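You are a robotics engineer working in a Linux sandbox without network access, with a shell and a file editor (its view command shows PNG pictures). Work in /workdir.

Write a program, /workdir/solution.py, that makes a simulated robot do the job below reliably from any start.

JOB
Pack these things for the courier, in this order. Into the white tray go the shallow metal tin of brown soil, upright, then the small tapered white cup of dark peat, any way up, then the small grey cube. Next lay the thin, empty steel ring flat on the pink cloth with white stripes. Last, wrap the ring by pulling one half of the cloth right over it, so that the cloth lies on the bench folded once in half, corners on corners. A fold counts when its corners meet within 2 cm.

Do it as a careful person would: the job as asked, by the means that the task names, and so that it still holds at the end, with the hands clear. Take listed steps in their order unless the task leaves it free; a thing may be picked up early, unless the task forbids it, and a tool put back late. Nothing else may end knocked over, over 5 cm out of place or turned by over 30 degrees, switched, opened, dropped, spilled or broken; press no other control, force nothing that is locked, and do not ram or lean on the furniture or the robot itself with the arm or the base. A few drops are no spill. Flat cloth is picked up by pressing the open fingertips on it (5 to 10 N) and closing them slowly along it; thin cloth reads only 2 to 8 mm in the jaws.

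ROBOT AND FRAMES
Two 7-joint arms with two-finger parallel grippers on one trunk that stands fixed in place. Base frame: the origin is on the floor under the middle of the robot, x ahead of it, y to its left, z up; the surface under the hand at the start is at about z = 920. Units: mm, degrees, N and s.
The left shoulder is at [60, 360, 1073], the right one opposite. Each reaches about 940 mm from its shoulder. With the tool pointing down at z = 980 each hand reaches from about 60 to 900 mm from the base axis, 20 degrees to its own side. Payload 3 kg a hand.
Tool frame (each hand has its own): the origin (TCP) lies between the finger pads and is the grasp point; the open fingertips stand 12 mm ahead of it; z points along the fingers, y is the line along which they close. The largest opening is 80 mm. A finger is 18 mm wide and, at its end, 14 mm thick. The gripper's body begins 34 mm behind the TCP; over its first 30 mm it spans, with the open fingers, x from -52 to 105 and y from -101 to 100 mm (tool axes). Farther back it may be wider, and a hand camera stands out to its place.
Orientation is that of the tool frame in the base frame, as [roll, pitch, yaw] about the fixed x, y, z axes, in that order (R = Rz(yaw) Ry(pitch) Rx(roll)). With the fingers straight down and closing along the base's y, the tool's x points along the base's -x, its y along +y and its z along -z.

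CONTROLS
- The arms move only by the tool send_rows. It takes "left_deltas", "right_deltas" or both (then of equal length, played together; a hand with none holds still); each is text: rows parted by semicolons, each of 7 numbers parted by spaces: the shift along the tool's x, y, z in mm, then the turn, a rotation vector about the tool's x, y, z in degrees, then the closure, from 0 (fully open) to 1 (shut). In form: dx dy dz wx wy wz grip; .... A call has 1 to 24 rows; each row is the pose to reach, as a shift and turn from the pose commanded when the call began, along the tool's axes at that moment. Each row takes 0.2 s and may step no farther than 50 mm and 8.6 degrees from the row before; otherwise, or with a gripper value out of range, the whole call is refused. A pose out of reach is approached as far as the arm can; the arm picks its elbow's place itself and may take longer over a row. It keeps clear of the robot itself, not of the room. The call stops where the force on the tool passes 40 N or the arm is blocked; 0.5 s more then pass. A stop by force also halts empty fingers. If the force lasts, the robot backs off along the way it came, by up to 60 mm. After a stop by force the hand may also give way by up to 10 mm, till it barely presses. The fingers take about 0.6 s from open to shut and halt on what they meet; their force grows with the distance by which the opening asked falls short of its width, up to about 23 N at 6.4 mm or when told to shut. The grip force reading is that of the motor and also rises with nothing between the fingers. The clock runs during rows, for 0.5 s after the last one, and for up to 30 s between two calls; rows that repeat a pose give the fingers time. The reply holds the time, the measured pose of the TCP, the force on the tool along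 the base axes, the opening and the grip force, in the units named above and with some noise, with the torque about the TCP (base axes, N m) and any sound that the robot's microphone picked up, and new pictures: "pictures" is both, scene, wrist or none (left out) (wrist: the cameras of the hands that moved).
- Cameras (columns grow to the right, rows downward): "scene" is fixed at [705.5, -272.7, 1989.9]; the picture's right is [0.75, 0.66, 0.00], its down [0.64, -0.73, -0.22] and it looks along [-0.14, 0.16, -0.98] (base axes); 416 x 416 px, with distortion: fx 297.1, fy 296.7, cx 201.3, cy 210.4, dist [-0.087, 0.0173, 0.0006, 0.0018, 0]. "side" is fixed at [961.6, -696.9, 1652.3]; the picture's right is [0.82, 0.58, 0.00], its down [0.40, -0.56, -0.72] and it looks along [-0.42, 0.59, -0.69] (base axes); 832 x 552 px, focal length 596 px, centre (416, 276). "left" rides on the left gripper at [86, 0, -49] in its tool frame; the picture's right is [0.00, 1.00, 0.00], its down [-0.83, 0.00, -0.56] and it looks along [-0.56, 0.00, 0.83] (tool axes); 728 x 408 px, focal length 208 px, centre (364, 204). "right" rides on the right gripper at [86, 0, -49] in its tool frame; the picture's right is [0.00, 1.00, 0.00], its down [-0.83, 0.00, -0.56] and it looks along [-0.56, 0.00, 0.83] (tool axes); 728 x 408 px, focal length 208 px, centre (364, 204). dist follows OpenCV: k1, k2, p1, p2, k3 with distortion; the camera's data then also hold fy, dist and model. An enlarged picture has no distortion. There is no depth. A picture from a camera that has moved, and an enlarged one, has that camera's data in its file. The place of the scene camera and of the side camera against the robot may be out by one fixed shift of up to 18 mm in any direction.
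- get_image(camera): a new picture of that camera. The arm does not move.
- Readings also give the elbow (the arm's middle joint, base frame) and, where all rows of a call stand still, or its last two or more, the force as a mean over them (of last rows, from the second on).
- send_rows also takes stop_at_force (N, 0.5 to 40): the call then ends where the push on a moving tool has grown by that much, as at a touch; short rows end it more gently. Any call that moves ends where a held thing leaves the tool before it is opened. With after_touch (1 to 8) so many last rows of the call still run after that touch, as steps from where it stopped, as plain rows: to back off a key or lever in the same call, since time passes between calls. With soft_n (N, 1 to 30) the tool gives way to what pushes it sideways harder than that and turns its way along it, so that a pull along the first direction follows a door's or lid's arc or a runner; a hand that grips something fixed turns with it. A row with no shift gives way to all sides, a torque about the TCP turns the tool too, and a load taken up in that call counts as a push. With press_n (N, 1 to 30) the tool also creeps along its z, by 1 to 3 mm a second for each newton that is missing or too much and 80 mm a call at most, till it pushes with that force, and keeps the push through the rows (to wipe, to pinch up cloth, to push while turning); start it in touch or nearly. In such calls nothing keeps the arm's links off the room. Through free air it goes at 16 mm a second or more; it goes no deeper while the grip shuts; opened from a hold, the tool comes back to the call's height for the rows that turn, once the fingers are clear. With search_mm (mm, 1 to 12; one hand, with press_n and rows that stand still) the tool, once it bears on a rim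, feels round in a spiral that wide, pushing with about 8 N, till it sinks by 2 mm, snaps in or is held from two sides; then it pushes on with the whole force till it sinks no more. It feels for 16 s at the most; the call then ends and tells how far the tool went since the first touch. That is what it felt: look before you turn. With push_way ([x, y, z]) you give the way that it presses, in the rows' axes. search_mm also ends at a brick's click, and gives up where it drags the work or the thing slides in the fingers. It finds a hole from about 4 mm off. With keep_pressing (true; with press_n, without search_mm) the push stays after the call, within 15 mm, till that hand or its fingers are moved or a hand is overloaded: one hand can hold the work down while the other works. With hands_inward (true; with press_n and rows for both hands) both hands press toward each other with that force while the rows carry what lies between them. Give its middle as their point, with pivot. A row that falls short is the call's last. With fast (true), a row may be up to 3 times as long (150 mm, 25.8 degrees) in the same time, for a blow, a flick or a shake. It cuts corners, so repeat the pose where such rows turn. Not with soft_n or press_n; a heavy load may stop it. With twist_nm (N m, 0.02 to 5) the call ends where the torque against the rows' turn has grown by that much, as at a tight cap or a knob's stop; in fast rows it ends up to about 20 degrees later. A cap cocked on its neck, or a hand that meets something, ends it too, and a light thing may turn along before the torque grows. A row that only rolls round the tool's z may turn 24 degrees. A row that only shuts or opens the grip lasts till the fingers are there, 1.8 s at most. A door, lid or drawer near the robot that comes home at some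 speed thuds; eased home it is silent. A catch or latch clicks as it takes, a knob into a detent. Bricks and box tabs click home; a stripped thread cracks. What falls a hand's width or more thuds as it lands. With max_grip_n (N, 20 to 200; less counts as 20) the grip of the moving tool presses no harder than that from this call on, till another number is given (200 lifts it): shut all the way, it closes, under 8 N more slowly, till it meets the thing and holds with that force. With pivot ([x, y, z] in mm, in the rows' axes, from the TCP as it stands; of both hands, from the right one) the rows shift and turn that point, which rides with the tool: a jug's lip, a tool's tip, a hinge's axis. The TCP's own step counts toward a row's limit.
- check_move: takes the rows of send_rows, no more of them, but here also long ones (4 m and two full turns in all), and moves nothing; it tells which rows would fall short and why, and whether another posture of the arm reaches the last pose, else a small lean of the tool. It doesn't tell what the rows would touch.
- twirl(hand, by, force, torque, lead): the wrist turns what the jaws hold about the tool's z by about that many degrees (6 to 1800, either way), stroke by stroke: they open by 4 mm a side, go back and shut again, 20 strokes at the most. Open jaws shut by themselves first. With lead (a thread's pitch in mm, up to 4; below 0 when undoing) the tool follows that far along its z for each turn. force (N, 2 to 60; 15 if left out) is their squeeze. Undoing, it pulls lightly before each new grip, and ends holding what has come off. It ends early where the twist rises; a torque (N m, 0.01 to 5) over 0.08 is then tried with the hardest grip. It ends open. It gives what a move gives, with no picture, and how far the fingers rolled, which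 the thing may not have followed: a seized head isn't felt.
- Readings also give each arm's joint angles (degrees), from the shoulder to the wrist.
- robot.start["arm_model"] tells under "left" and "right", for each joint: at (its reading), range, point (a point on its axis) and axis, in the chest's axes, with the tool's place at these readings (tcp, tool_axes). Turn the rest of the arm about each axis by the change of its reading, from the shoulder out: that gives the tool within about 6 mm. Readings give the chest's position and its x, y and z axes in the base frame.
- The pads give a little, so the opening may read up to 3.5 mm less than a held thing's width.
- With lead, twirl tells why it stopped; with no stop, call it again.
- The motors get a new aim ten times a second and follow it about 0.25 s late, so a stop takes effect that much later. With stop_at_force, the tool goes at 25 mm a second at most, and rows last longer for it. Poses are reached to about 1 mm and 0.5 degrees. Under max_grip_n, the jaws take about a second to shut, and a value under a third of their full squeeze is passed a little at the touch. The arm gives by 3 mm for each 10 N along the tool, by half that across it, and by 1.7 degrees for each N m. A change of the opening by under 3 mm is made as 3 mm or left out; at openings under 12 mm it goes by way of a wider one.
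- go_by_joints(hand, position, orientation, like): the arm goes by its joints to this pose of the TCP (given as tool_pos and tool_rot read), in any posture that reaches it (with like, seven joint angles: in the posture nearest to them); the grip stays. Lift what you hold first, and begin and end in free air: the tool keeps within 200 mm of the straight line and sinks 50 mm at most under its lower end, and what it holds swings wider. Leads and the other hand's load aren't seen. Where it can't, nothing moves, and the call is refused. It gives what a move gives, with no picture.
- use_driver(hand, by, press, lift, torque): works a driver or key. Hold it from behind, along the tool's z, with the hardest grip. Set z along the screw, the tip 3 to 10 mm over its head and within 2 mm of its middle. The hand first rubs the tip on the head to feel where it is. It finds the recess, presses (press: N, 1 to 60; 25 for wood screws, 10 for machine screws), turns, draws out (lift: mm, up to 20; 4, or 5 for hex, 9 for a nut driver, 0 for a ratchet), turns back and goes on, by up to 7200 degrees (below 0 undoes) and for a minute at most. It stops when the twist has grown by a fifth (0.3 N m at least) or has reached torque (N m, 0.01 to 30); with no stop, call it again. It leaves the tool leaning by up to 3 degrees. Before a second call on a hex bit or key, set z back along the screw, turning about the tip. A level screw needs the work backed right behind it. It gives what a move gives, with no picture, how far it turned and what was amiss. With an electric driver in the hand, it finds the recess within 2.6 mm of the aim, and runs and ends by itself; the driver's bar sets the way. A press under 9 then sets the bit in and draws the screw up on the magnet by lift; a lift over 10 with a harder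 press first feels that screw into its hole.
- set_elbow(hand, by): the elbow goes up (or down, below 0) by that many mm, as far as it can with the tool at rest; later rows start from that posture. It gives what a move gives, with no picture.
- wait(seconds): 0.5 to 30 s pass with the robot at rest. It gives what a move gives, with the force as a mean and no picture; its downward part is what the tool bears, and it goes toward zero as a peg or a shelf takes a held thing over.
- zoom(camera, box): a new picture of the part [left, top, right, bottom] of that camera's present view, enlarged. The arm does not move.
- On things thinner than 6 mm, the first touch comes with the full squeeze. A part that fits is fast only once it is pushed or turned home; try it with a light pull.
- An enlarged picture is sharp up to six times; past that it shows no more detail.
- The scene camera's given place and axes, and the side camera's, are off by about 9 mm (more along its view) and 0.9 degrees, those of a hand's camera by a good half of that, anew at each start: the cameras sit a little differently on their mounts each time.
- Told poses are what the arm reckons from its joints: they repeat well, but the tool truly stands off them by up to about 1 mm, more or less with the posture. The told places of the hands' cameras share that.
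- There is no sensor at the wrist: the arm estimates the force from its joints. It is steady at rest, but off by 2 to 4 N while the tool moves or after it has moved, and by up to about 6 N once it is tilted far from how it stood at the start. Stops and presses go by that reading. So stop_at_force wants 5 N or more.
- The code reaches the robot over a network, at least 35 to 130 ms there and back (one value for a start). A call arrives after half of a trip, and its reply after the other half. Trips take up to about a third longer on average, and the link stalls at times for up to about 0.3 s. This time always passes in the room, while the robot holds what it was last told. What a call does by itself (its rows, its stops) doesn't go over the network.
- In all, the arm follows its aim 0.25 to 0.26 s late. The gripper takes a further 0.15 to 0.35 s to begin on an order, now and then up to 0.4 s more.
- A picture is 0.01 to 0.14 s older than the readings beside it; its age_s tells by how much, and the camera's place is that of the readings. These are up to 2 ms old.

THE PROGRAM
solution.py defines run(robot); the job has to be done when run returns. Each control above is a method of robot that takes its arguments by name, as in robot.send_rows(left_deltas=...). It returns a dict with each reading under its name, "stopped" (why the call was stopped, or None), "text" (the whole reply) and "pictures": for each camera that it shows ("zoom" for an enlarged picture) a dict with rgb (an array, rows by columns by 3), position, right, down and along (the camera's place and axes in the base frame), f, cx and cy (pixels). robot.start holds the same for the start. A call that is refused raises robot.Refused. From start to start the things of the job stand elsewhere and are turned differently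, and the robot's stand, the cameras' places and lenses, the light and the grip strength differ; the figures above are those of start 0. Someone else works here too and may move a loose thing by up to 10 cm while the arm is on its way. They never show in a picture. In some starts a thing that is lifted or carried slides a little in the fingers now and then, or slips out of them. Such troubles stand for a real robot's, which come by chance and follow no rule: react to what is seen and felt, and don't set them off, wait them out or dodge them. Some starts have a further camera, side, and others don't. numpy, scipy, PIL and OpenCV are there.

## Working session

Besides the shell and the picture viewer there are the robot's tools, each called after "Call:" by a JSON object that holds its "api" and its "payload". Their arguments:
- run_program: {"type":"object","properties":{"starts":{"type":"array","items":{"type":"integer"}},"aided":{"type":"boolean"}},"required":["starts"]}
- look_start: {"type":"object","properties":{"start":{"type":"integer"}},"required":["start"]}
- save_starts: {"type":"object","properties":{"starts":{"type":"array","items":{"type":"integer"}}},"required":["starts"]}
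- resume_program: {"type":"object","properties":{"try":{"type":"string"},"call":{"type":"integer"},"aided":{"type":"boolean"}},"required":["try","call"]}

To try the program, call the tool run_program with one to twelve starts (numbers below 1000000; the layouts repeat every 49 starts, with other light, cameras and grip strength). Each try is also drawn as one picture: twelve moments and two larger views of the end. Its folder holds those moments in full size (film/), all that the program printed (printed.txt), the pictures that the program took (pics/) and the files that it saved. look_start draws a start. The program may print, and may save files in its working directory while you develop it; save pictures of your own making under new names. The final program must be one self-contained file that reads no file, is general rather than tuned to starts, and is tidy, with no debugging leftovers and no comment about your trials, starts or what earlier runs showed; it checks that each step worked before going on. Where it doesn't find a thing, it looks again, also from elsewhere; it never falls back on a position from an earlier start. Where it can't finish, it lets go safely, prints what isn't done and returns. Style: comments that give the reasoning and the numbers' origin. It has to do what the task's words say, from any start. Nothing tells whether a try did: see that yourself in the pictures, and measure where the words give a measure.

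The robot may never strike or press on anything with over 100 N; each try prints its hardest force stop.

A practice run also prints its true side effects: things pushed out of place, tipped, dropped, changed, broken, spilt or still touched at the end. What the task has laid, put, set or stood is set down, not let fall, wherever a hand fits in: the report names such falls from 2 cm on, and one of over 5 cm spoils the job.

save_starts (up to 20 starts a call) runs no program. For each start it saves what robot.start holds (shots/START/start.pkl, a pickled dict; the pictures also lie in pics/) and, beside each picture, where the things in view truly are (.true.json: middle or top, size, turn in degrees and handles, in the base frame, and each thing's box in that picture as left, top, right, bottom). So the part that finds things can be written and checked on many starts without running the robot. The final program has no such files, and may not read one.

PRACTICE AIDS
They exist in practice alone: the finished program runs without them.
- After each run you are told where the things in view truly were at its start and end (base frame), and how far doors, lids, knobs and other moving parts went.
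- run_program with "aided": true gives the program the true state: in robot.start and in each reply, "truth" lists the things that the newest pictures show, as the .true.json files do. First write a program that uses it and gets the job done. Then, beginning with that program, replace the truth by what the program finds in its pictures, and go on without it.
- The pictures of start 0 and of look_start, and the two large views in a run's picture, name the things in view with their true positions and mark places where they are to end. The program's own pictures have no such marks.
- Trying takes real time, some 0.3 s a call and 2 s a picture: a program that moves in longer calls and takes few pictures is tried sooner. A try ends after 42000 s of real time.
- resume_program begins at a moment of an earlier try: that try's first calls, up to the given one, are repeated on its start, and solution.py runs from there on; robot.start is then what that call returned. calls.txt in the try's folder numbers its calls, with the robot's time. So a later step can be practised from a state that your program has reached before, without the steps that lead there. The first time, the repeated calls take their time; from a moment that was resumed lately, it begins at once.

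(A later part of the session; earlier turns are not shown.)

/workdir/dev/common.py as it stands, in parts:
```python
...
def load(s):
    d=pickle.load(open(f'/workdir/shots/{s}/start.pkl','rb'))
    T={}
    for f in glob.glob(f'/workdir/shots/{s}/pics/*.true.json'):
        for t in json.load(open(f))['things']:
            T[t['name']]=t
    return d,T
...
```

Call:
{"api": "run_program", "payload": {"starts": [57,59,63,67,74,78,54,55,56,60,68,71], "aided": true}}

```text
start 57: the program ran to its end; ended at 52 s after 38 calls; force stops 0; side effects: oven tin tipped; picture: runs/037_start57/film.png
truly, at the start (base frame, mm): wet soil tin middle [427.0, 231.0, 934.0], turned 33.0 degrees; sample tray middle [604.0, 269.0, 935.0], turned 176.0 degrees; peat crucible middle [442.0, 126.0, 940.0], turned -147.0 degrees; test mortar cube middle [399.0, 320.0, 945.0], turned -71.0 degrees; specimen ring middle [762.0, 41.0, 930.0], turned -120.0 degrees; dish cloth middle [561.0, -71.0, 921.0], its own corners [[405.0, 88.0, 921.0], [403.0, -215.0, 921.0], [707.0, -223.0, 921.0], [709.0, 79.0, 921.0]], 100% lying open; island right side top [650.0, 0.0, 920.0], turned -90.0 degrees; rubber bung middle [740.0, 264.0, 934.0], turned -90.0 degrees
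truly, at the end (base frame, mm): wet soil tin middle [549.0, 226.0, 953.0], turned 80.0 degrees; sample tray middle [604.0, 269.0, 935.0], turned 176.0 degrees; peat crucible middle [442.0, 126.0, 940.0], turned -147.0 degrees; test mortar cube middle [399.0, 320.0, 945.0], turned -71.0 degrees; specimen ring middle [762.0, 41.0, 930.0], turned -120.0 degrees; dish cloth middle [561.0, -71.0, 921.0], its own corners [[405.0, 88.0, 921.0], [403.0, -215.0, 921.0], [707.0, -223.0, 921.0], [709.0, 79.0, 921.0]], 100% lying open; island right side top [650.0, 0.0, 920.0], turned -90.0 degrees; rubber bung middle [740.0, 264.0, 934.0], turned -90.0 degrees; red clay sample bag middle [920.0, 230.0, 929.0]
ok Done: finding the things.
 Trying again: injected drop.
 Not done: the tin into the tray; the cup into the tray; the cube into the tray; the ring onto the cloth; the fold over the ring; the last look at the tray. Reason: the tin has fallen where no hand can stand it up.

start 59: the program ran to its end; ended at 201 s after 134 calls; force stops 0; side effects: booking tray was pushed out of place; picture: runs/037_start59/film.png
truly, at the start (base frame, mm): wet soil tin middle [507.0, 245.0, 934.0], turned 175.0 degrees; sample tray middle [666.0, 157.0, 935.0], turned 108.0 degrees; peat crucible middle [431.0, 244.0, 940.0], turned -74.0 degrees; test mortar cube middle [434.0, 129.0, 945.0], turned -14.0 degrees; specimen ring middle [849.0, -229.0, 930.0], turned 162.0 degrees; dish cloth middle [611.0, -121.0, 921.0], its own corners [[455.0, 37.0, 921.0], [453.0, -265.0, 921.0], [757.0, -274.0, 921.0], [759.0, 29.0, 921.0]], 100% lying open; island right side top [700.0, -50.0, 920.0], turned -90.0 degrees; rubber bung middle [841.0, 240.0, 934.0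], turned -90.0 degrees
truly, at the end (base frame, mm): wet soil tin middle [607.0, -135.0, 940.0], turned -165.0 degrees; sample tray middle [611.0, -79.0, 937.0], turned 117.0 degrees; peat crucible middle [431.0, 244.0, 940.0], turned -74.0 degrees; test mortar cube middle [434.0, 129.0, 945.0], turned -14.0 degrees; specimen ring middle [849.0, -229.0, 930.0], turned 162.0 degrees; dish cloth middle [611.0, -148.0, 921.0], its own corners [[489.0, 35.0, 921.0], [444.0, -265.0, 921.0], [745.0, -306.0, 920.0], [727.0, -126.0, 924.0]], 87% lying open; island right side top [700.0, -50.0, 920.0], turned -90.0 degrees
truly, parts that move: core cabinet left drawer slides from 0 (shut) to 360 (open) mm: 0 at the start, 0 to 0 on the way, 0 at the end
ok Done: finding the things.
 Trying again: injected drop.
 Trying again: the hand met something on its way down to the tin.
 Trying again: the hand met something on its way down to the tin.
 Trying again: the hand met something on its way down to the tin.
 Trying again: the hand met something on its way down to the tin.
 Trying again: the tray is not where it was.
 Done: the tin into the tray.
 Done: the cup into the tray.
 Done: the cube into the tray.
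 Done: the ring onto the cloth.
 Done: the fold over the ring.
 Done: the last look at the tray.

start 63: the program ran to its end; ended at 97 s after 66 calls; force stops 0; side effects: none; picture: runs/037_start63/film.png
truly, at the start (base frame, mm): wet soil tin middle [454.0, 220.0, 934.0], turned -78.0 degrees; sample tray middle [615.0, 222.0, 935.0], turned 85.0 degrees; peat crucible middle [379.0, 135.0, 940.0], turned -58.0 degrees; test mortar cube middle [472.0, 340.0, 945.0], turned -90.0 degrees; specimen ring middle [820.0, -98.0, 930.0], turned 96.0 degrees; dish cloth middle [561.0, -71.0, 921.0], its own corners [[405.0, 88.0, 921.0], [403.0, -215.0, 921.0], [707.0, -223.0, 921.0], [709.0, 79.0, 921.0]], 100% lying open; island right side top [650.0, 0.0, 920.0], turned -90.0 degrees; rubber bung middle [775.0, 290.0, 934.0], turned -90.0 degrees
truly, at the end (base frame, mm): wet soil tin middle [581.0, 211.0, 938.0], turned -109.0 degrees; sample tray middle [615.0, 222.0, 935.0], turned 85.0 degrees; peat crucible middle [379.0, 135.0, 940.0], turned -58.0 degrees; test mortar cube middle [472.0, 340.0, 945.0], turned -90.0 degrees; specimen ring middle [820.0, -98.0, 930.0], turned 96.0 degrees; dish cloth middle [561.0, -71.0, 921.0], its own corners [[405.0, 88.0, 921.0], [403.0, -215.0, 921.0], [707.0, -223.0, 921.0], [709.0, 79.0, 921.0]], 100% lying open; island right side top [650.0, 0.0, 920.0], turned -90.0 degrees; rubber bung middle [775.0, 290.0, 934.0], turned -90.0 degrees; red clay sample bag middle [920.0, 230.0, 929.0]
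truly, parts that move: core cabinet left drawer slides from 0 (shut) to 360 (open) mm: 0 at the start, 0 to 0 on the way, 0 at the end
ok Done: finding the things.
 Trying again: injected drop.
 Done: the tin into the tray.
 Done: the cup into the tray.
 Done: the cube into the tray.
 Done: the ring onto the cloth.
 Done: the fold over the ring.
 Done: the last look at the tray.

start 67: the program ran to its end; ended at 105 s after 71 calls; force stops 0; side effects: none; picture: runs/037_start67/film.png
truly, at the start (base frame, mm): wet soil tin middle [388.0, 261.0, 934.0], turned -53.0 degrees; sample tray middle [622.0, 230.0, 935.0], turned -90.0 degrees; peat crucible middle [468.0, 139.0, 940.0], turned -48.0 degrees; test mortar cube middle [373.0, 395.0, 945.0], turned -107.0 degrees; specimen ring middle [810.0, -176.0, 930.0], turned -23.0 degrees; dish cloth middle [561.0, -71.0, 921.0], its own corners [[405.0, 87.0, 921.0], [403.0, -215.0, 921.0], [707.0, -224.0, 921.0], [709.0, 79.0, 921.0]], 100% lying open; island right side top [650.0, 0.0, 920.0], turned -90.0 degrees; rubber bung middle [782.0, 290.0, 934.0], turned -90.0 degrees; rubber stamp middle [980.0, -70.0, 959.0], turned 0.0 degrees
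truly, at the end (base frame, mm): wet soil tin middle [588.0, 217.0, 938.0], turned -17.0 degrees; sample tray middle [622.0, 230.0, 935.0], turned -90.0 degrees; peat crucible middle [468.0, 139.0, 940.0], turned -48.0 degrees; test mortar cube middle [373.0, 395.0, 945.0], turned -107.0 degrees; specimen ring middle [810.0, -176.0, 930.0], turned -23.0 degrees; dish cloth middle [561.0, -71.0, 921.0], its own corners [[405.0, 87.0, 921.0], [403.0, -215.0, 921.0], [707.0, -224.0, 921.0], [709.0, 79.0, 921.0]], 100% lying open; island right side top [650.0, 0.0, 920.0], turned -90.0 degrees; rubber bung middle [782.0, 290.0, 934.0], turned -90.0 degrees; red clay sample bag middle [920.0, 230.0, 929.0]
truly, parts that move: core cabinet left drawer slides from 0 (shut) to 360 (open) mm: 0 at the start, 0 to 0 on the way, 0 at the end
ok Done: finding the things.
 Trying again: injected drop.
 Done: the tin into the tray.
 Done: the cup into the tray.
 Done: the cube into the tray.
 Done: the ring onto the cloth.
 Done: the fold over the ring.
 Done: the last look at the tray.

start 74: the program ran to its end; ended at 99 s after 67 calls; force stops 0; side effects: oven tin tipped; picture: runs/037_start74/film.png
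truly, at the start (base frame, mm): wet soil tin middle [340.0, 225.0, 934.0], turned 126.0 degrees; sample tray middle [564.0, 196.0, 935.0], turned 3.0 degrees; peat crucible middle [316.0, -4.0, 940.0], turned 4.0 degrees; test mortar cube middle [426.0, 290.0, 945.0], turned -90.0 degrees; specimen ring middle [719.0, -196.0, 930.0], turned -134.0 degrees; dish cloth middle [511.0, -121.0, 921.0], its own corners [[355.0, 37.0, 921.0], [353.0, -265.0, 921.0], [657.0, -274.0, 921.0], [659.0, 29.0, 921.0]], 100% lying open; island right side top [600.0, -50.0, 920.0], turned -90.0 degrees; rubber bung middle [729.0, 240.0, 934.0], turned -90.0 degrees; rubber stamp middle [930.0, -120.0, 959.0], turned 0.0 degrees; red clay sample bag middle [870.0, 180.0, 929.0]
truly, at the end (base frame, mm): wet soil tin middle [523.0, -131.0, 950.0], turned -47.0 degrees; sample tray middle [564.0, 196.0, 935.0], turned 3.0 degrees; peat crucible middle [316.0, -4.0, 940.0], turned 4.0 degrees; test mortar cube middle [426.0, 290.0, 945.0], turned -90.0 degrees; specimen ring middle [719.0, -196.0, 930.0], turned -134.0 degrees; dish cloth middle [511.0, -121.0, 921.0], its own corners [[355.0, 37.0, 921.0], [353.0, -265.0, 921.0], [657.0, -274.0, 921.0], [659.0, 29.0, 921.0]], 100% lying open; island right side top [600.0, -50.0, 920.0], turned -90.0 degrees; rubber stamp middle [930.0, -120.0, 959.0], turned 0.0 degrees; rubber bung middle [729.0, 240.0, 934.0], turned -90.0 degrees
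ok Done: finding the things.
 Trying again: injected drop.
 Not done: the tin into the tray; the cup into the tray; the cube into the tray; the ring onto the cloth; the fold over the ring; the last look at the tray. Reason: the tin can't be set down.

start 78: the program ran to its end; ended at 95 s after 66 calls; force stops 0; side effects: none; picture: runs/037_start78/film.png
truly, at the start (base frame, mm): wet soil tin middle [364.0, 201.0, 934.0], turned 98.0 degrees; sample tray middle [621.0, 121.0, 935.0], turned 83.0 degrees; peat crucible middle [476.0, -4.0, 940.0], turned 167.0 degrees; test mortar cube middle [365.0, 381.0, 945.0], turned 65.0 degrees; specimen ring middle [861.0, -312.0, 930.0], turned -148.0 degrees; dish cloth middle [561.0, -221.0, 921.0], its own corners [[405.0, -63.0, 921.0], [403.0, -365.0, 921.0], [707.0, -374.0, 921.0], [709.0, -71.0, 921.0]], 100% lying open; island right side top [650.0, -150.0, 920.0], turned -90.0 degrees; rubber bung middle [782.0, 140.0, 934.0], turned -90.0 degrees
truly, at the end (base frame, mm): wet soil tin middle [587.0, 122.0, 938.0], turned 68.0 degrees; sample tray middle [621.0, 121.0, 935.0], turned 83.0 degrees; peat crucible middle [476.0, -4.0, 940.0], turned 167.0 degrees; test mortar cube middle [365.0, 381.0, 945.0], turned 65.0 degrees; specimen ring middle [861.0, -312.0, 930.0], turned -148.0 degrees; dish cloth middle [561.0, -221.0, 921.0], its own corners [[405.0, -63.0, 921.0], [403.0, -365.0, 921.0], [707.0, -374.0, 921.0], [709.0, -71.0, 921.0]], 100% lying open; island right side top [650.0, -150.0, 920.0], turned -90.0 degrees; rubber bung middle [782.0, 140.0, 934.0], turned -90.0 degrees; red clay sample bag middle [920.0, 80.0, 929.0]
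truly, parts that move: core cabinet left drawer slides from 0 (shut) to 360 (open) mm: 0 at the start, 0 to 0 on the way, 0 at the end
ok Done: finding the things.
 Trying again: injected drop.
 Done: the tin into the tray.
 Done: the cup into the tray.
 Done: the cube into the tray.
 Done: the ring onto the cloth.
 Done: the fold over the ring.
 Done: the last look at the tray.

start 54: the program ran to its end; ended at 50 s after 34 calls; force stops 0; side effects: oven tin tipped; picture: runs/037_start54/film.png
truly, at the start (base frame, mm): wet soil tin middle [435.0, 191.0, 934.0], turned 81.0 degrees; sample tray middle [605.0, 225.0, 935.0], turned -177.0 degrees; peat crucible middle [359.0, 47.0, 940.0], turned 7.0 degrees; test mortar cube middle [424.0, 267.0, 945.0], turned -11.0 degrees; specimen ring middle [767.0, 125.0, 930.0], turned -51.0 degrees; dish cloth middle [561.0, -121.0, 921.0], its own corners [[405.0, 37.0, 921.0], [403.0, -265.0, 921.0], [707.0, -274.0, 921.0], [709.0, 29.0, 921.0]], 100% lying open; island right side top [650.0, -50.0, 920.0], turned -90.0 degrees; rubber bung middle [783.0, 240.0, 934.0], turned -90.0 degrees; rubber stamp middle [980.0, -120.0, 959.0], turned 0.0 degrees
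truly, at the end (base frame, mm): wet soil tin middle [474.0, 193.0, 950.0], turned -19.0 degrees; sample tray middle [605.0, 225.0, 935.0], turned -177.0 degrees; peat crucible middle [359.0, 47.0, 940.0], turned 7.0 degrees; test mortar cube middle [424.0, 267.0, 945.0], turned -11.0 degrees; specimen ring middle [767.0, 125.0, 930.0], turned -51.0 degrees; dish cloth middle [561.0, -121.0, 921.0], its own corners [[405.0, 37.0, 921.0], [403.0, -265.0, 921.0], [707.0, -274.0, 921.0], [709.0, 29.0, 921.0]], 100% lying open; island right side top [650.0, -50.0, 920.0], turned -90.0 degrees; rubber bung middle [783.0, 240.0, 934.0], turned -90.0 degrees
ok Done: finding the things.
 Trying again: injected drop.
 Not done: the tin into the tray; the cup into the tray; the cube into the tray; the ring onto the cloth; the fold over the ring; the last look at the tray. Reason: the tin has fallen where no hand can stand it up.

start 55: the program ran to its end; ended at 52 s after 34 calls; force stops 0; side effects: oven tin tipped; picture: runs/037_start55/film.png
truly, at the start (base frame, mm): wet soil tin middle [341.0, 278.0, 934.0], turned 123.0 degrees; sample tray middle [575.0, 180.0, 935.0], turned -90.0 degrees; peat crucible middle [321.0, 138.0, 940.0], turned 116.0 degrees; test mortar cube middle [431.0, 116.0, 945.0], turned -66.0 degrees; specimen ring middle [814.0, -5.0, 930.0], turned 180.0 degrees; dish cloth middle [511.0, -121.0, 921.0], its own corners [[355.0, 37.0, 921.0], [353.0, -265.0, 921.0], [657.0, -274.0, 921.0], [659.0, 29.0, 921.0]], 100% lying open; island right side top [600.0, -50.0, 920.0], turned -90.0 degrees; rubber bung middle [735.0, 240.0, 934.0], turned -90.0 degrees; rubber stamp middle [930.0, -120.0, 959.0], turned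 0.0 degrees
truly, at the end (base frame, mm): wet soil tin middle [450.0, 205.0, 950.0], turned 87.0 degrees; sample tray middle [575.0, 180.0, 935.0], turned -90.0 degrees; peat crucible middle [321.0, 138.0, 940.0], turned 116.0 degrees; test mortar cube middle [431.0, 116.0, 945.0], turned -66.0 degrees; specimen ring middle [814.0, -5.0, 930.0], turned 180.0 degrees; dish cloth middle [511.0, -121.0, 921.0], its own corners [[355.0, 37.0, 921.0], [353.0, -265.0, 921.0], [657.0, -274.0, 921.0], [659.0, 29.0, 921.0]], 100% lying open; island right side top [600.0, -50.0, 920.0], turned -90.0 degrees; rubber bung middle [735.0, 240.0, 934.0], turned -90.0 degrees; red clay sample bag middle [870.0, 180.0, 929.0]
ok Done: finding the things.
 Trying again: injected drop.
 Not done: the tin into the tray; the cup into the tray; the cube into the tray; the ring onto the cloth; the fold over the ring; the last look at the tray. Reason: the tin has fallen where no hand can stand it up.

start 56: the program ran to its end; ended at 61 s after 42 calls; force stops 0; side effects: oven tin tipped; picture: runs/037_start56/film.png
truly, at the start (base frame, mm): wet soil tin middle [370.0, 146.0, 934.0], turned 5.0 degrees; sample tray middle [565.0, 207.0, 935.0], turned -84.0 degrees; peat crucible middle [322.0, 54.0, 940.0], turned 109.0 degrees; test mortar cube middle [415.0, 290.0, 945.0], turned -90.0 degrees; specimen ring middle [821.0, -251.0, 930.0], turned -172.0 degrees; dish cloth middle [511.0, -121.0, 921.0], its own corners [[355.0, 37.0, 921.0], [353.0, -265.0, 921.0], [657.0, -274.0, 921.0], [659.0, 29.0, 921.0]], 100% lying open; island right side top [600.0, -50.0, 920.0], turned -90.0 degrees; rubber bung middle [718.0, 240.0, 934.0], turned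 -90.0 degrees; red clay sample bag middle [870.0, 180.0, 929.0]
truly, at the end (base frame, mm): wet soil tin middle [531.0, 159.0, 954.0], turned 98.0 degrees; sample tray middle [565.0, 207.0, 935.0], turned -84.0 degrees; peat crucible middle [322.0, 54.0, 940.0], turned 109.0 degrees; test mortar cube middle [415.0, 290.0, 945.0], turned -90.0 degrees; specimen ring middle [821.0, -251.0, 930.0], turned -172.0 degrees; dish cloth middle [511.0, -121.0, 921.0], its own corners [[355.0, 37.0, 921.0], [353.0, -265.0, 921.0], [657.0, -274.0, 921.0], [659.0, 29.0, 921.0]], 100% lying open; island right side top [600.0, -50.0, 920.0], turned -90.0 degrees; rubber bung middle [718.0, 240.0, 934.0], turned -90.0 degrees; red clay sample bag middle [870.0, 180.0, 929.0]
ok Done: finding the things.
 Trying again: injected drop.
 Not done: the tin into the tray; the cup into the tray; the cube into the tray; the ring onto the cloth; the fold over the ring; the last look at the tray. Reason: the tin has fallen where no hand can stand it up.

start 60: the program ran to its end; ended at 145 s after 90 calls; force stops 0; side effects: none; picture: runs/037_start60/film.png
truly, at the start (base frame, mm): wet soil tin middle [756.0, 366.0, 934.0], turned 118.0 degrees; sample tray middle [817.0, 63.0, 935.0], turned 135.0 degrees; peat crucible middle [583.0, 92.0, 940.0], turned -159.0 degrees; test mortar cube middle [713.0, 268.0, 945.0], turned 0.0 degrees; specimen ring middle [836.0, -189.0, 930.0], turned -169.0 degrees; dish cloth middle [523.0, -129.0, 921.0], its own corners [[525.0, 94.0, 921.0], [310.0, -119.0, 921.0], [519.0, -339.0, 921.0], [734.0, -127.0, 921.0]], 100% lying open; island right side top [636.0, -141.0, 920.0], turned -135.0 degrees
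truly, at the end (base frame, mm): wet soil tin middle [787.0, 46.0, 938.0], turned -3.0 degrees; sample tray middle [817.0, 63.0, 935.0], turned 135.0 degrees; peat crucible middle [583.0, 92.0, 940.0], turned -159.0 degrees; test mortar cube middle [713.0, 268.0, 945.0], turned 0.0 degrees; specimen ring middle [836.0, -189.0, 930.0], turned -169.0 degrees; dish cloth middle [523.0, -129.0, 921.0], its own corners [[525.0, 94.0, 921.0], [310.0, -119.0, 921.0], [519.0, -339.0, 921.0], [734.0, -127.0, 921.0]], 100% lying open; island right side top [636.0, -141.0, 920.0], turned -135.0 degrees; rubber bung middle [938.0, -33.0, 934.0], turned -135.0 degrees; red clay sample bag middle [990.0, -170.0, 929.0]
ok Done: finding the things.
 Trying again: injected drop.
 Done: the tin into the tray.
 Done: the cup into the tray.
 Done: the cube into the tray.
 Done: the ring onto the cloth.
 Done: the fold over the ring.
 Done: the last look at the tray.

start 68: the program ran to its end; ended at 169 s after 97 calls; force stops 0; side effects: oven tin tipped; picture: runs/037_start68/film.png
truly, at the start (base frame, mm): wet soil tin middle [387.0, 118.0, 934.0], turned 15.0 degrees; sample tray middle [636.0, 105.0, 935.0], turned -168.0 degrees; peat crucible middle [471.0, 96.0, 940.0], turned 59.0 degrees; test mortar cube middle [488.0, 240.0, 945.0], turned -90.0 degrees; specimen ring middle [850.0, -138.0, 930.0], turned 71.0 degrees; dish cloth middle [561.0, -171.0, 921.0], its own corners [[405.0, -13.0, 921.0], [403.0, -315.0, 921.0], [707.0, -324.0, 921.0], [709.0, -21.0, 921.0]], 100% lying open; island right side top [650.0, -100.0, 920.0], turned -90.0 degrees; rubber bung middle [790.0, 190.0, 934.0], turned -90.0 degrees; red clay sample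 bag middle [920.0, 130.0, 929.0]
truly, at the end (base frame, mm): wet soil tin middle [549.0, -174.0, 950.0], turned 89.0 degrees; sample tray middle [636.0, 105.0, 935.0], turned -168.0 degrees; peat crucible middle [471.0, 96.0, 940.0], turned 59.0 degrees; test mortar cube middle [488.0, 240.0, 945.0], turned -90.0 degrees; specimen ring middle [850.0, -138.0, 930.0], turned 71.0 degrees; dish cloth middle [561.0, -171.0, 921.0], its own corners [[405.0, -13.0, 921.0], [403.0, -315.0, 921.0], [707.0, -324.0, 921.0], [709.0, -21.0, 921.0]], 100% lying open; island right side top [650.0, -100.0, 920.0], turned -90.0 degrees; rubber stamp middle [980.0, -170.0, 959.0], turned 0.0 degrees
ok Done: finding the things.
 Trying again: injected drop.
 Not done: the tin into the tray; the cup into the tray; the cube into the tray; the ring onto the cloth; the fold over the ring; the last look at the tray. Reason: the tin is not to be seen.

start 71: the program ran to its end; ended at 110 s after 70 calls; force stops 0; side effects: none; picture: runs/037_start71/film.png
truly, at the start (base frame, mm): wet soil tin middle [387.0, 197.0, 934.0], turned -127.0 degrees; sample tray middle [591.0, 180.0, 935.0], turned -90.0 degrees; peat crucible middle [410.0, 94.0, 940.0], turned -58.0 degrees; test mortar cube middle [448.0, 290.0, 945.0], turned -90.0 degrees; specimen ring middle [785.0, -259.0, 930.0], turned -121.0 degrees; dish cloth middle [561.0, -121.0, 921.0], its own corners [[405.0, 37.0, 921.0], [403.0, -265.0, 921.0], [707.0, -274.0, 921.0], [709.0, 29.0, 921.0]], 100% lying open; island right side top [650.0, -50.0, 920.0], turned -90.0 degrees; rubber bung middle [751.0, 240.0, 934.0], turned -90.0 degrees
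truly, at the end (base frame, mm): wet soil tin middle [556.0, 166.0, 938.0], turned -150.0 degrees; sample tray middle [591.0, 180.0, 935.0], turned -90.0 degrees; peat crucible middle [410.0, 94.0, 940.0], turned -58.0 degrees; test mortar cube middle [448.0, 290.0, 945.0], turned -90.0 degrees; specimen ring middle [785.0, -259.0, 930.0], turned -121.0 degrees; dish cloth middle [561.0, -121.0, 921.0], its own corners [[405.0, 37.0, 921.0], [403.0, -265.0, 921.0], [707.0, -274.0, 921.0], [709.0, 29.0, 921.0]], 100% lying open; island right side top [650.0, -50.0, 920.0], turned -90.0 degrees; rubber bung middle [751.0, 240.0, 934.0], turned -90.0 degrees; red clay sample bag middle [920.0, 180.0, 929.0]
truly, parts that move: core cabinet left drawer slides from 0 (shut) to 360 (open) mm: 0 at the start, 0 to 0 on the way, 0 at the end; core cabinet right drawer slides from 0 (shut) to 360 (open) mm: 0 at the start, 0 to 0 on the way, 0 at the end
ok Done: finding the things.
 Trying again: injected drop.
 Done: the tin into the tray.
 Done: the cup into the tray.
 Done: the cube into the tray.
 Done: the ring onto the cloth.
 Done: the fold over the ring.
 Done: the last look at the tray.
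```

```bash
cd /workdir/dev; python rep.py 037 >/dev/null 2>&1; cd ../runs; for s in 57 54 55 56 59 74 68 60 63 67 78 71; do echo "== $s"; sed -n '/injected drop/,$p' 037_start$s/log.txt | grep -E 'TRUTH wet|search tin|righting|^width|Trying|Not done|update tin' | sed -E 's/Kind\(name.*slopes=(\([^)]*\)).*upset=True\)/\1/' | cut -c1-130 | head -$([ $s = 59 -o $s = 74 -o $s = 68 ] && echo 26 || echo 7); grep 'TRUTH wet' 037_start$s/log.txt | sed -n '3,5p' | cut -c1-80 | tail -1; done
```

```text
== 57
Trying again: injected drop.
  search tin True 0 [547.8 226.5] 171.00 0.50
  search tin True 0 [548.8 225.5] 171.00 0.50
  update tin [549.2 226.1] -9.00 0.63 [0. 1.]
righting [] []
  File "sol", line 1134, in best_righting
Not done: the tin into the tray; the cup into the tray; the cube into the tray; the ring onto the cloth; the fold over the ring; t
      TRUTH wet soil tin [549. 224. 954.] yaw 79.0 tilt 90
== 54
Trying again: injected drop.
  search tin True 0 [472.3 192.9] 72.00 0.65
  update tin [473.3 191.9] 72.00 0.73 [ 1. -1.]
righting [] []
  File "sol", line 1134, in best_righting
Not done: the tin into the tray; the cup into the tray; the cube into the tray; the ring onto the cloth; the fold over the ring; t
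      TRUTH wet soil tin [474. 193. 950.] yaw -19.0 tilt 90
== 55
Trying again: injected drop.
  search tin True 0 [449.9 203.8] -3.00 0.69
  update tin [449.9 204.8] -3.00 0.72 [0. 1.]
righting [] []
  File "sol", line 1134, in best_righting
Not done: the tin into the tray; the cup into the tray; the cube into the tray; the ring onto the cloth; the fold over the ring; t
      TRUTH wet soil tin [451. 237. 950.] yaw 87.0 tilt 90
== 56
Trying again: injected drop.
  search tin True 0 [450.8 234.7] -3.00 0.43
  search tin True 0 [530.8 158.7] 6.00 0.46
  search tin True 0 [530. 159.] 6.00 0.51
  update tin [534.1 159.6] 9.00 0.67 [4. 0.]
righting [] []
  File "sol", line 1134, in best_righting
      TRUTH wet soil tin [531. 159. 954.] yaw 98.0 tilt 90
== 59
Trying again: injected drop.
  search tin True 0 [598.2 207.5] 291.00 0.70
  update tin [593.2 211.2] 294.00 0.58 [-5.  3.]
righting [np.float64(15.869393343070925), np.float64(134.10777639549306)] ['left', array([593.2, 211.2, 959. , -66. ,  20. ,  74. 
righting (28, 42, 56) left [593.2 211.2 959.  -66.   20.   74. ] [ 607.1 -118.   947.   -60.   -25.    80. ]
      TRUTH wet soil tin [598. 205. 952.] yaw -172.0 tilt 32
width 61.80
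      TRUTH wet soil tin [597. 205. 994.] yaw -171.0 tilt 33
      TRUTH wet soil tin [ 615. -129.  987.] yaw -162.0 tilt 10
      TRUTH wet soil tin [ 614. -130.  945.] yaw -162.0 tilt 10
      TRUTH wet soil tin [ 609. -135.  940.] yaw -163.0 tilt 1
  search tin False 0.50 [ 610.2 -134.5] 0.00 0.78
  update tin [ 613.1 -132.8] 0.00 0.67 [3.  1.6]
Trying again: the hand met something on its way down to the tin.
  search tin False 0.50 [ 609.5 -134.1] 0.00 0.78
  update tin [ 612.7 -132.8] 0.00 0.73 [3.2 1.2]
Trying again: the hand met something on its way down to the tin.
  search tin False 0.50 [ 609.7 -134.2] 0.00 0.78
  update tin [ 613.4 -132.4] 0.00 0.67 [3.7 1.8]
Trying again: the hand met something on its way down to the tin.
  search tin False 0.50 [ 608.4 -134.6] 0.00 0.79
  update tin [ 610.8 -134. ] 0.00 0.77 [2.4 0.6]
Trying again: the hand met something on its way down to the tin.
  search tin False 0.50 [ 608.8 -134.7] 0.00 0.78
  update tin [ 611.4 -138. ] 0.00 0.67 [ 2.6 -3.3]
      TRUTH wet soil tin [ 606. -136.  940.] yaw -164.0 tilt 1
      TRUTH wet soil tin [598. 212. 953.] yaw -174.0 tilt 38
== 74
Trying again: injected drop.
  search tin False 0.50 [388.2 212.6] 0.00 0.74
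  update tin [387.9 214.2] 0.00 0.74 [-0.3  1.7]
righting [np.float64(-10.40872314339861), np.float64(-12.502058144764582), np.float64(-11.336556483678246), np.float64(-2.41632026
righting () right [387.9 214.2 939.   40.  -25.   74. ] [ 506.8 -118.8  947.    45.    50.    80. ]
width 58.90
      TRUTH wet soil tin [388. 214. 979.] yaw -40.0 tilt 180
      TRUTH wet soil tin [388. 214. 987.] yaw -40.0 tilt 180
      TRUTH wet soil tin [ 505. -123.  985.] yaw -42.0 tilt 105
      TRUTH wet soil tin [ 503. -123.  953.] yaw -42.0 tilt 105
      TRUTH wet soil tin [ 508. -122.  950.] yaw -47.0 tilt 90
  search tin True 0 [ 506.6 -120.9] 42.00 0.46
  search tin True 0 [ 506.6 -121.9] 42.00 0.48
  update tin [ 505.6 -123.9] 42.00 0.70 [-1. -2.]
righting [np.float64(-10.919297466124311), np.float64(-7.919813324608659), np.float64(-12.81753888175357), np.float64(-8.846685123
righting (0,) left [ 505.6 -123.9  955.  -138.    40.    74. ] [ 506.8 -118.8  947.  -135.   -25.    80. ]
width 58.10
      TRUTH wet soil tin [ 508. -122.  994.] yaw -48.0 tilt 90
      TRUTH wet soil tin [ 523. -132.  950.] yaw -46.0 tilt 90
Not done: the tin into the tray; the cup into the tray; the cube into the tray; the ring onto the cloth; the fold over the ring; t
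      TRUTH wet soil tin [388. 214. 979.] yaw -40.0 tilt 180
== 68
Trying again: injected drop.
  search tin True 0 [510.6  76.2] -6.00 0.68
  update tin [508.6  76.2] -3.00 0.60 [-2.  0.]
righting [np.float64(-5.255365997841017), np.float64(-3.745732877342336), np.float64(-2.6694524594195705), np.float64(-1.935045481
righting (0,) right [508.6  76.2 955.  177.  -15.   74. ] [ 558.3 -168.8  947.   180.    50.    80. ]
width 57.80
      TRUTH wet soil tin [510.  77. 994.] yaw 86.0 tilt 90
      TRUTH wet soil tin [ 563. -169.  988.] yaw 134.0 tilt 155
      TRUTH wet soil tin [ 564. -168.  946.] yaw 134.0 tilt 155
      TRUTH wet soil tin [ 562. -172.  935.] yaw 149.0 tilt 180
  search tin False 0.50 [ 562.9 -172. ] 0.00 0.76
  update tin [ 563.2 -172.5] 0.00 0.54 [ 0.2 -0.5]
righting [np.float64(-11.929486946070067), np.float64(402.4846794662827), np.float64(-11.809490191306594), np.float64(131.22539762
righting () right [ 563.2 -172.5  939.   180.   -25.    74. ] [ 558.3 -168.8  947.   180.    50.    80. ]
width 60.00
      TRUTH wet soil tin [ 562. -172.  979.] yaw 149.0 tilt 180
      TRUTH wet soil tin [ 562. -172.  988.] yaw 149.0 tilt 180
      TRUTH wet soil tin [ 562. -169.  986.] yaw 114.0 tilt 105
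      TRUTH wet soil tin [ 563. -168.  953.] yaw 113.0 tilt 105
      TRUTH wet soil tin [ 549. -175.  950.] yaw 89.0 tilt 90
  search tin True 0 [ 549.6 -174.3] -3.00 0.38
  search tin True 0 [ 549.6 -174.3] -3.00 0.37
  search tin False 0.50 [280.5 407.8] 0.00 0.26
  search tin True 0 [621.  -3.] 102.00 0.34
  search tin True 0 [ 550. -174.] 0.00 0.36
  search tin True 0 [666. 227.] 21.00 0.36
      TRUTH wet soil tin [511.  76. 950.] yaw 85.0 tilt 90
== 60
Trying again: injected drop.
  search tin False 0.50 [712.4 200. ] 0.00 0.67
  update tin [712.3 200.8] 0.00 0.69 [-0.1  0.8]
righting [np.float64(-6.250828625190145), np.float64(188.0748863991024), np.float64(8.629976121179027), np.float64(-4.770408056999
righting () left [712.3 200.8 939.   60.  -25.   74. ] [ 522.7 -124.   947.    30.    50.    80. ]
width 59.70
      TRUTH wet soil tin [711. 200. 978.] yaw 96.0 tilt 179
      TRUTH wet soil tin [711. 200. 978.] yaw 96.0 tilt 179
== 63
Trying again: injected drop.
  search tin True 0 [492.  210.8] 0.00 0.61
  update tin [489.  210.8] -3.00 0.67 [-3.  0.]
righting [np.float64(-8.4816894724283), np.float64(-7.511045320984016), np.float64(-4.1500155261333695), np.float64(-8.62219981597
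righting (0,) right [489.  210.8 955.   -3.  -15.   74. ] [557.8 -69.1 947.    0.   50.   80. ]
width 58.00
      TRUTH wet soil tin [491. 211. 995.] yaw -93.0 tilt 90
      TRUTH wet soil tin [491. 211. 995.] yaw -93.0 tilt 90
== 67
Trying again: injected drop.
  search tin True 0 [500.8 258.5] 171.00 0.63
  update tin [498.8 259.5] -9.00 0.59 [-2.  1.]
righting [np.float64(-10.063561795717408), np.float64(-7.649489457893064), np.float64(-9.379912462046676), np.float64(-7.229558566
righting (0,) right [498.8 259.5 955.   -9.  -15.   74. ] [556.2 -68.4 947.  -15.   50.   80. ]
width 58.50
      TRUTH wet soil tin [502. 258. 993.] yaw -98.0 tilt 89
      TRUTH wet soil tin [502. 256. 950.] yaw -99.0 tilt 90
== 78
Trying again: injected drop.
  search tin True 0 [504.5 161.9] -9.00 0.56
  update tin [497.5 161.9] 171.00 0.69 [-7.  0.]
righting [np.float64(11.512860964010908), np.float64(-0.2179308682425689), np.float64(10.702381008082273), np.float64(-1.027976901
righting (0,) right [497.5 161.9 955.   -9.    0.   74. ] [ 556.3 -219.   947.   -15.    50.    80. ]
width 58.00
      TRUTH wet soil tin [502. 161. 993.] yaw 82.0 tilt 89
      TRUTH wet soil tin [502. 161. 993.] yaw 82.0 tilt 89
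== 71
Trying again: injected drop.
  search tin True 0 [534.8 196.5] -6.00 0.52
  search tin True 0 [534.8 195.5] 0.00 0.57
  update tin [530.7 196.1] 0.00 0.54 [-5.  0.]
righting [np.float64(-6.2204654423032135), np.float64(-5.411382364566762), np.float64(-7.375031124253824), np.float64(-2.965162890
righting (28, 42, 56) left [535.7 196.1 959.   -0.   40.   74. ] [ 556.7 -118.   947.     0.   -25.    80. ]
width 58.00
      TRUTH wet soil tin [529. 196. 952.] yaw -129.0 tilt 36
```

```bash
cd /workdir/dev; cat > t_crop2.py <<'E'
import pickle,numpy as np,cv2,sys
out=[]
for arg in sys.argv[1:]:
    name,a,b=arg.split(':'); C=pickle.load(open(f'/workdir/data/runs/{name}.pkl','rb')); T=None
    for n,c in enumerate(C):
        for t in c[2].get('truth',[]):
            if t['name']=='wet soil tin': T=t
        for k,p in c[2].get('pictures',{}).items():
            if k in('left','right') and int(a)<=n<=int(b):
                q=np.array([p['right'],p['down'],p['along']])@(np.array(T['centre'])-p['position']); u,v=p['f']*q[:2]/q[2]+[p['cx'],p['cy']]; r=p['f']*75/q[2]
                im=cv2.resize(cv2.getRectSubPix(p['rgb'],(int(2*r),int(2*r)),(float(u),float(v))),(260,260),interpolation=cv2.INTER_CUBIC)
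                cv2.putText(im,'%s #%d t%s'%(name[4:],n,T['tilt']),(5,20),0,.6,(255,255,0),2); out.append(im)
out=out[:15]; out+=[0*out[0]]*(-len(out)%5)
cv2.imwrite('/workdir/view/crop.png',np.vstack([np.hstack(out[i:i+5]) for i in range(0,len(out),5)])[...,::-1])
E
python t_crop2.py 037_57:28:60 037_54:28:60 037_55:28:60 037_56:38:60 037_59:22:34 037_68:22:70; sed -n '/^width 58.10/,$p' ../runs/037_start74/log.txt | cut -c1-200 | grep -v '^  *\(File\|raise\|self\|\^\)' | head -20
```

```text
width 58.10
    #61 t90.4 rows 6 l [ 506.4 -123.9  999.7] F[-0.  0. -4.] w58.1 g36 
      TRUTH wet soil tin [ 508. -122.  994.] yaw -48.0 tilt 90
    #62 t91.2 rows 1 l [ 506.4 -123.9  999.6] F[-0.  0. -4.] w58.1 g36 
    #63 check every row is in reach
    #64 t92.7 rows 14 l [ 582.7 -128.9  998.4] F[ 1. -0. -0.] w33.5 g0 stopped in row 5 (left hand): the held thing left the tool; the comman
      TRUTH wet soil tin [ 523. -132.  950.] yaw -46.0 tilt 90
Traceback (most recent call last):
Trouble: the tin can't be set down

Not done: the tin into the tray; the cup into the tray; the cube into the tray; the ring onto the cloth; the fold over the ring; the last look at the tray. Reason: the tin can't be set down.
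    #65 t95.9 rows 13 l [ 582.6 -128.5  938.1] F[ 0. -2.  1.] w0.0 g26 
    #66 t97.1 rows 1 l [ 582.6 -128.8  937.5] F[ 0. -2.  1.] w20.0 g0 
    #67 t98.9 rows 6 l [ 583.3 -128.9 1090.4] F[ 0. -1. -3.] w20.0 g0 
wall 628.31 cpu 18.91
```

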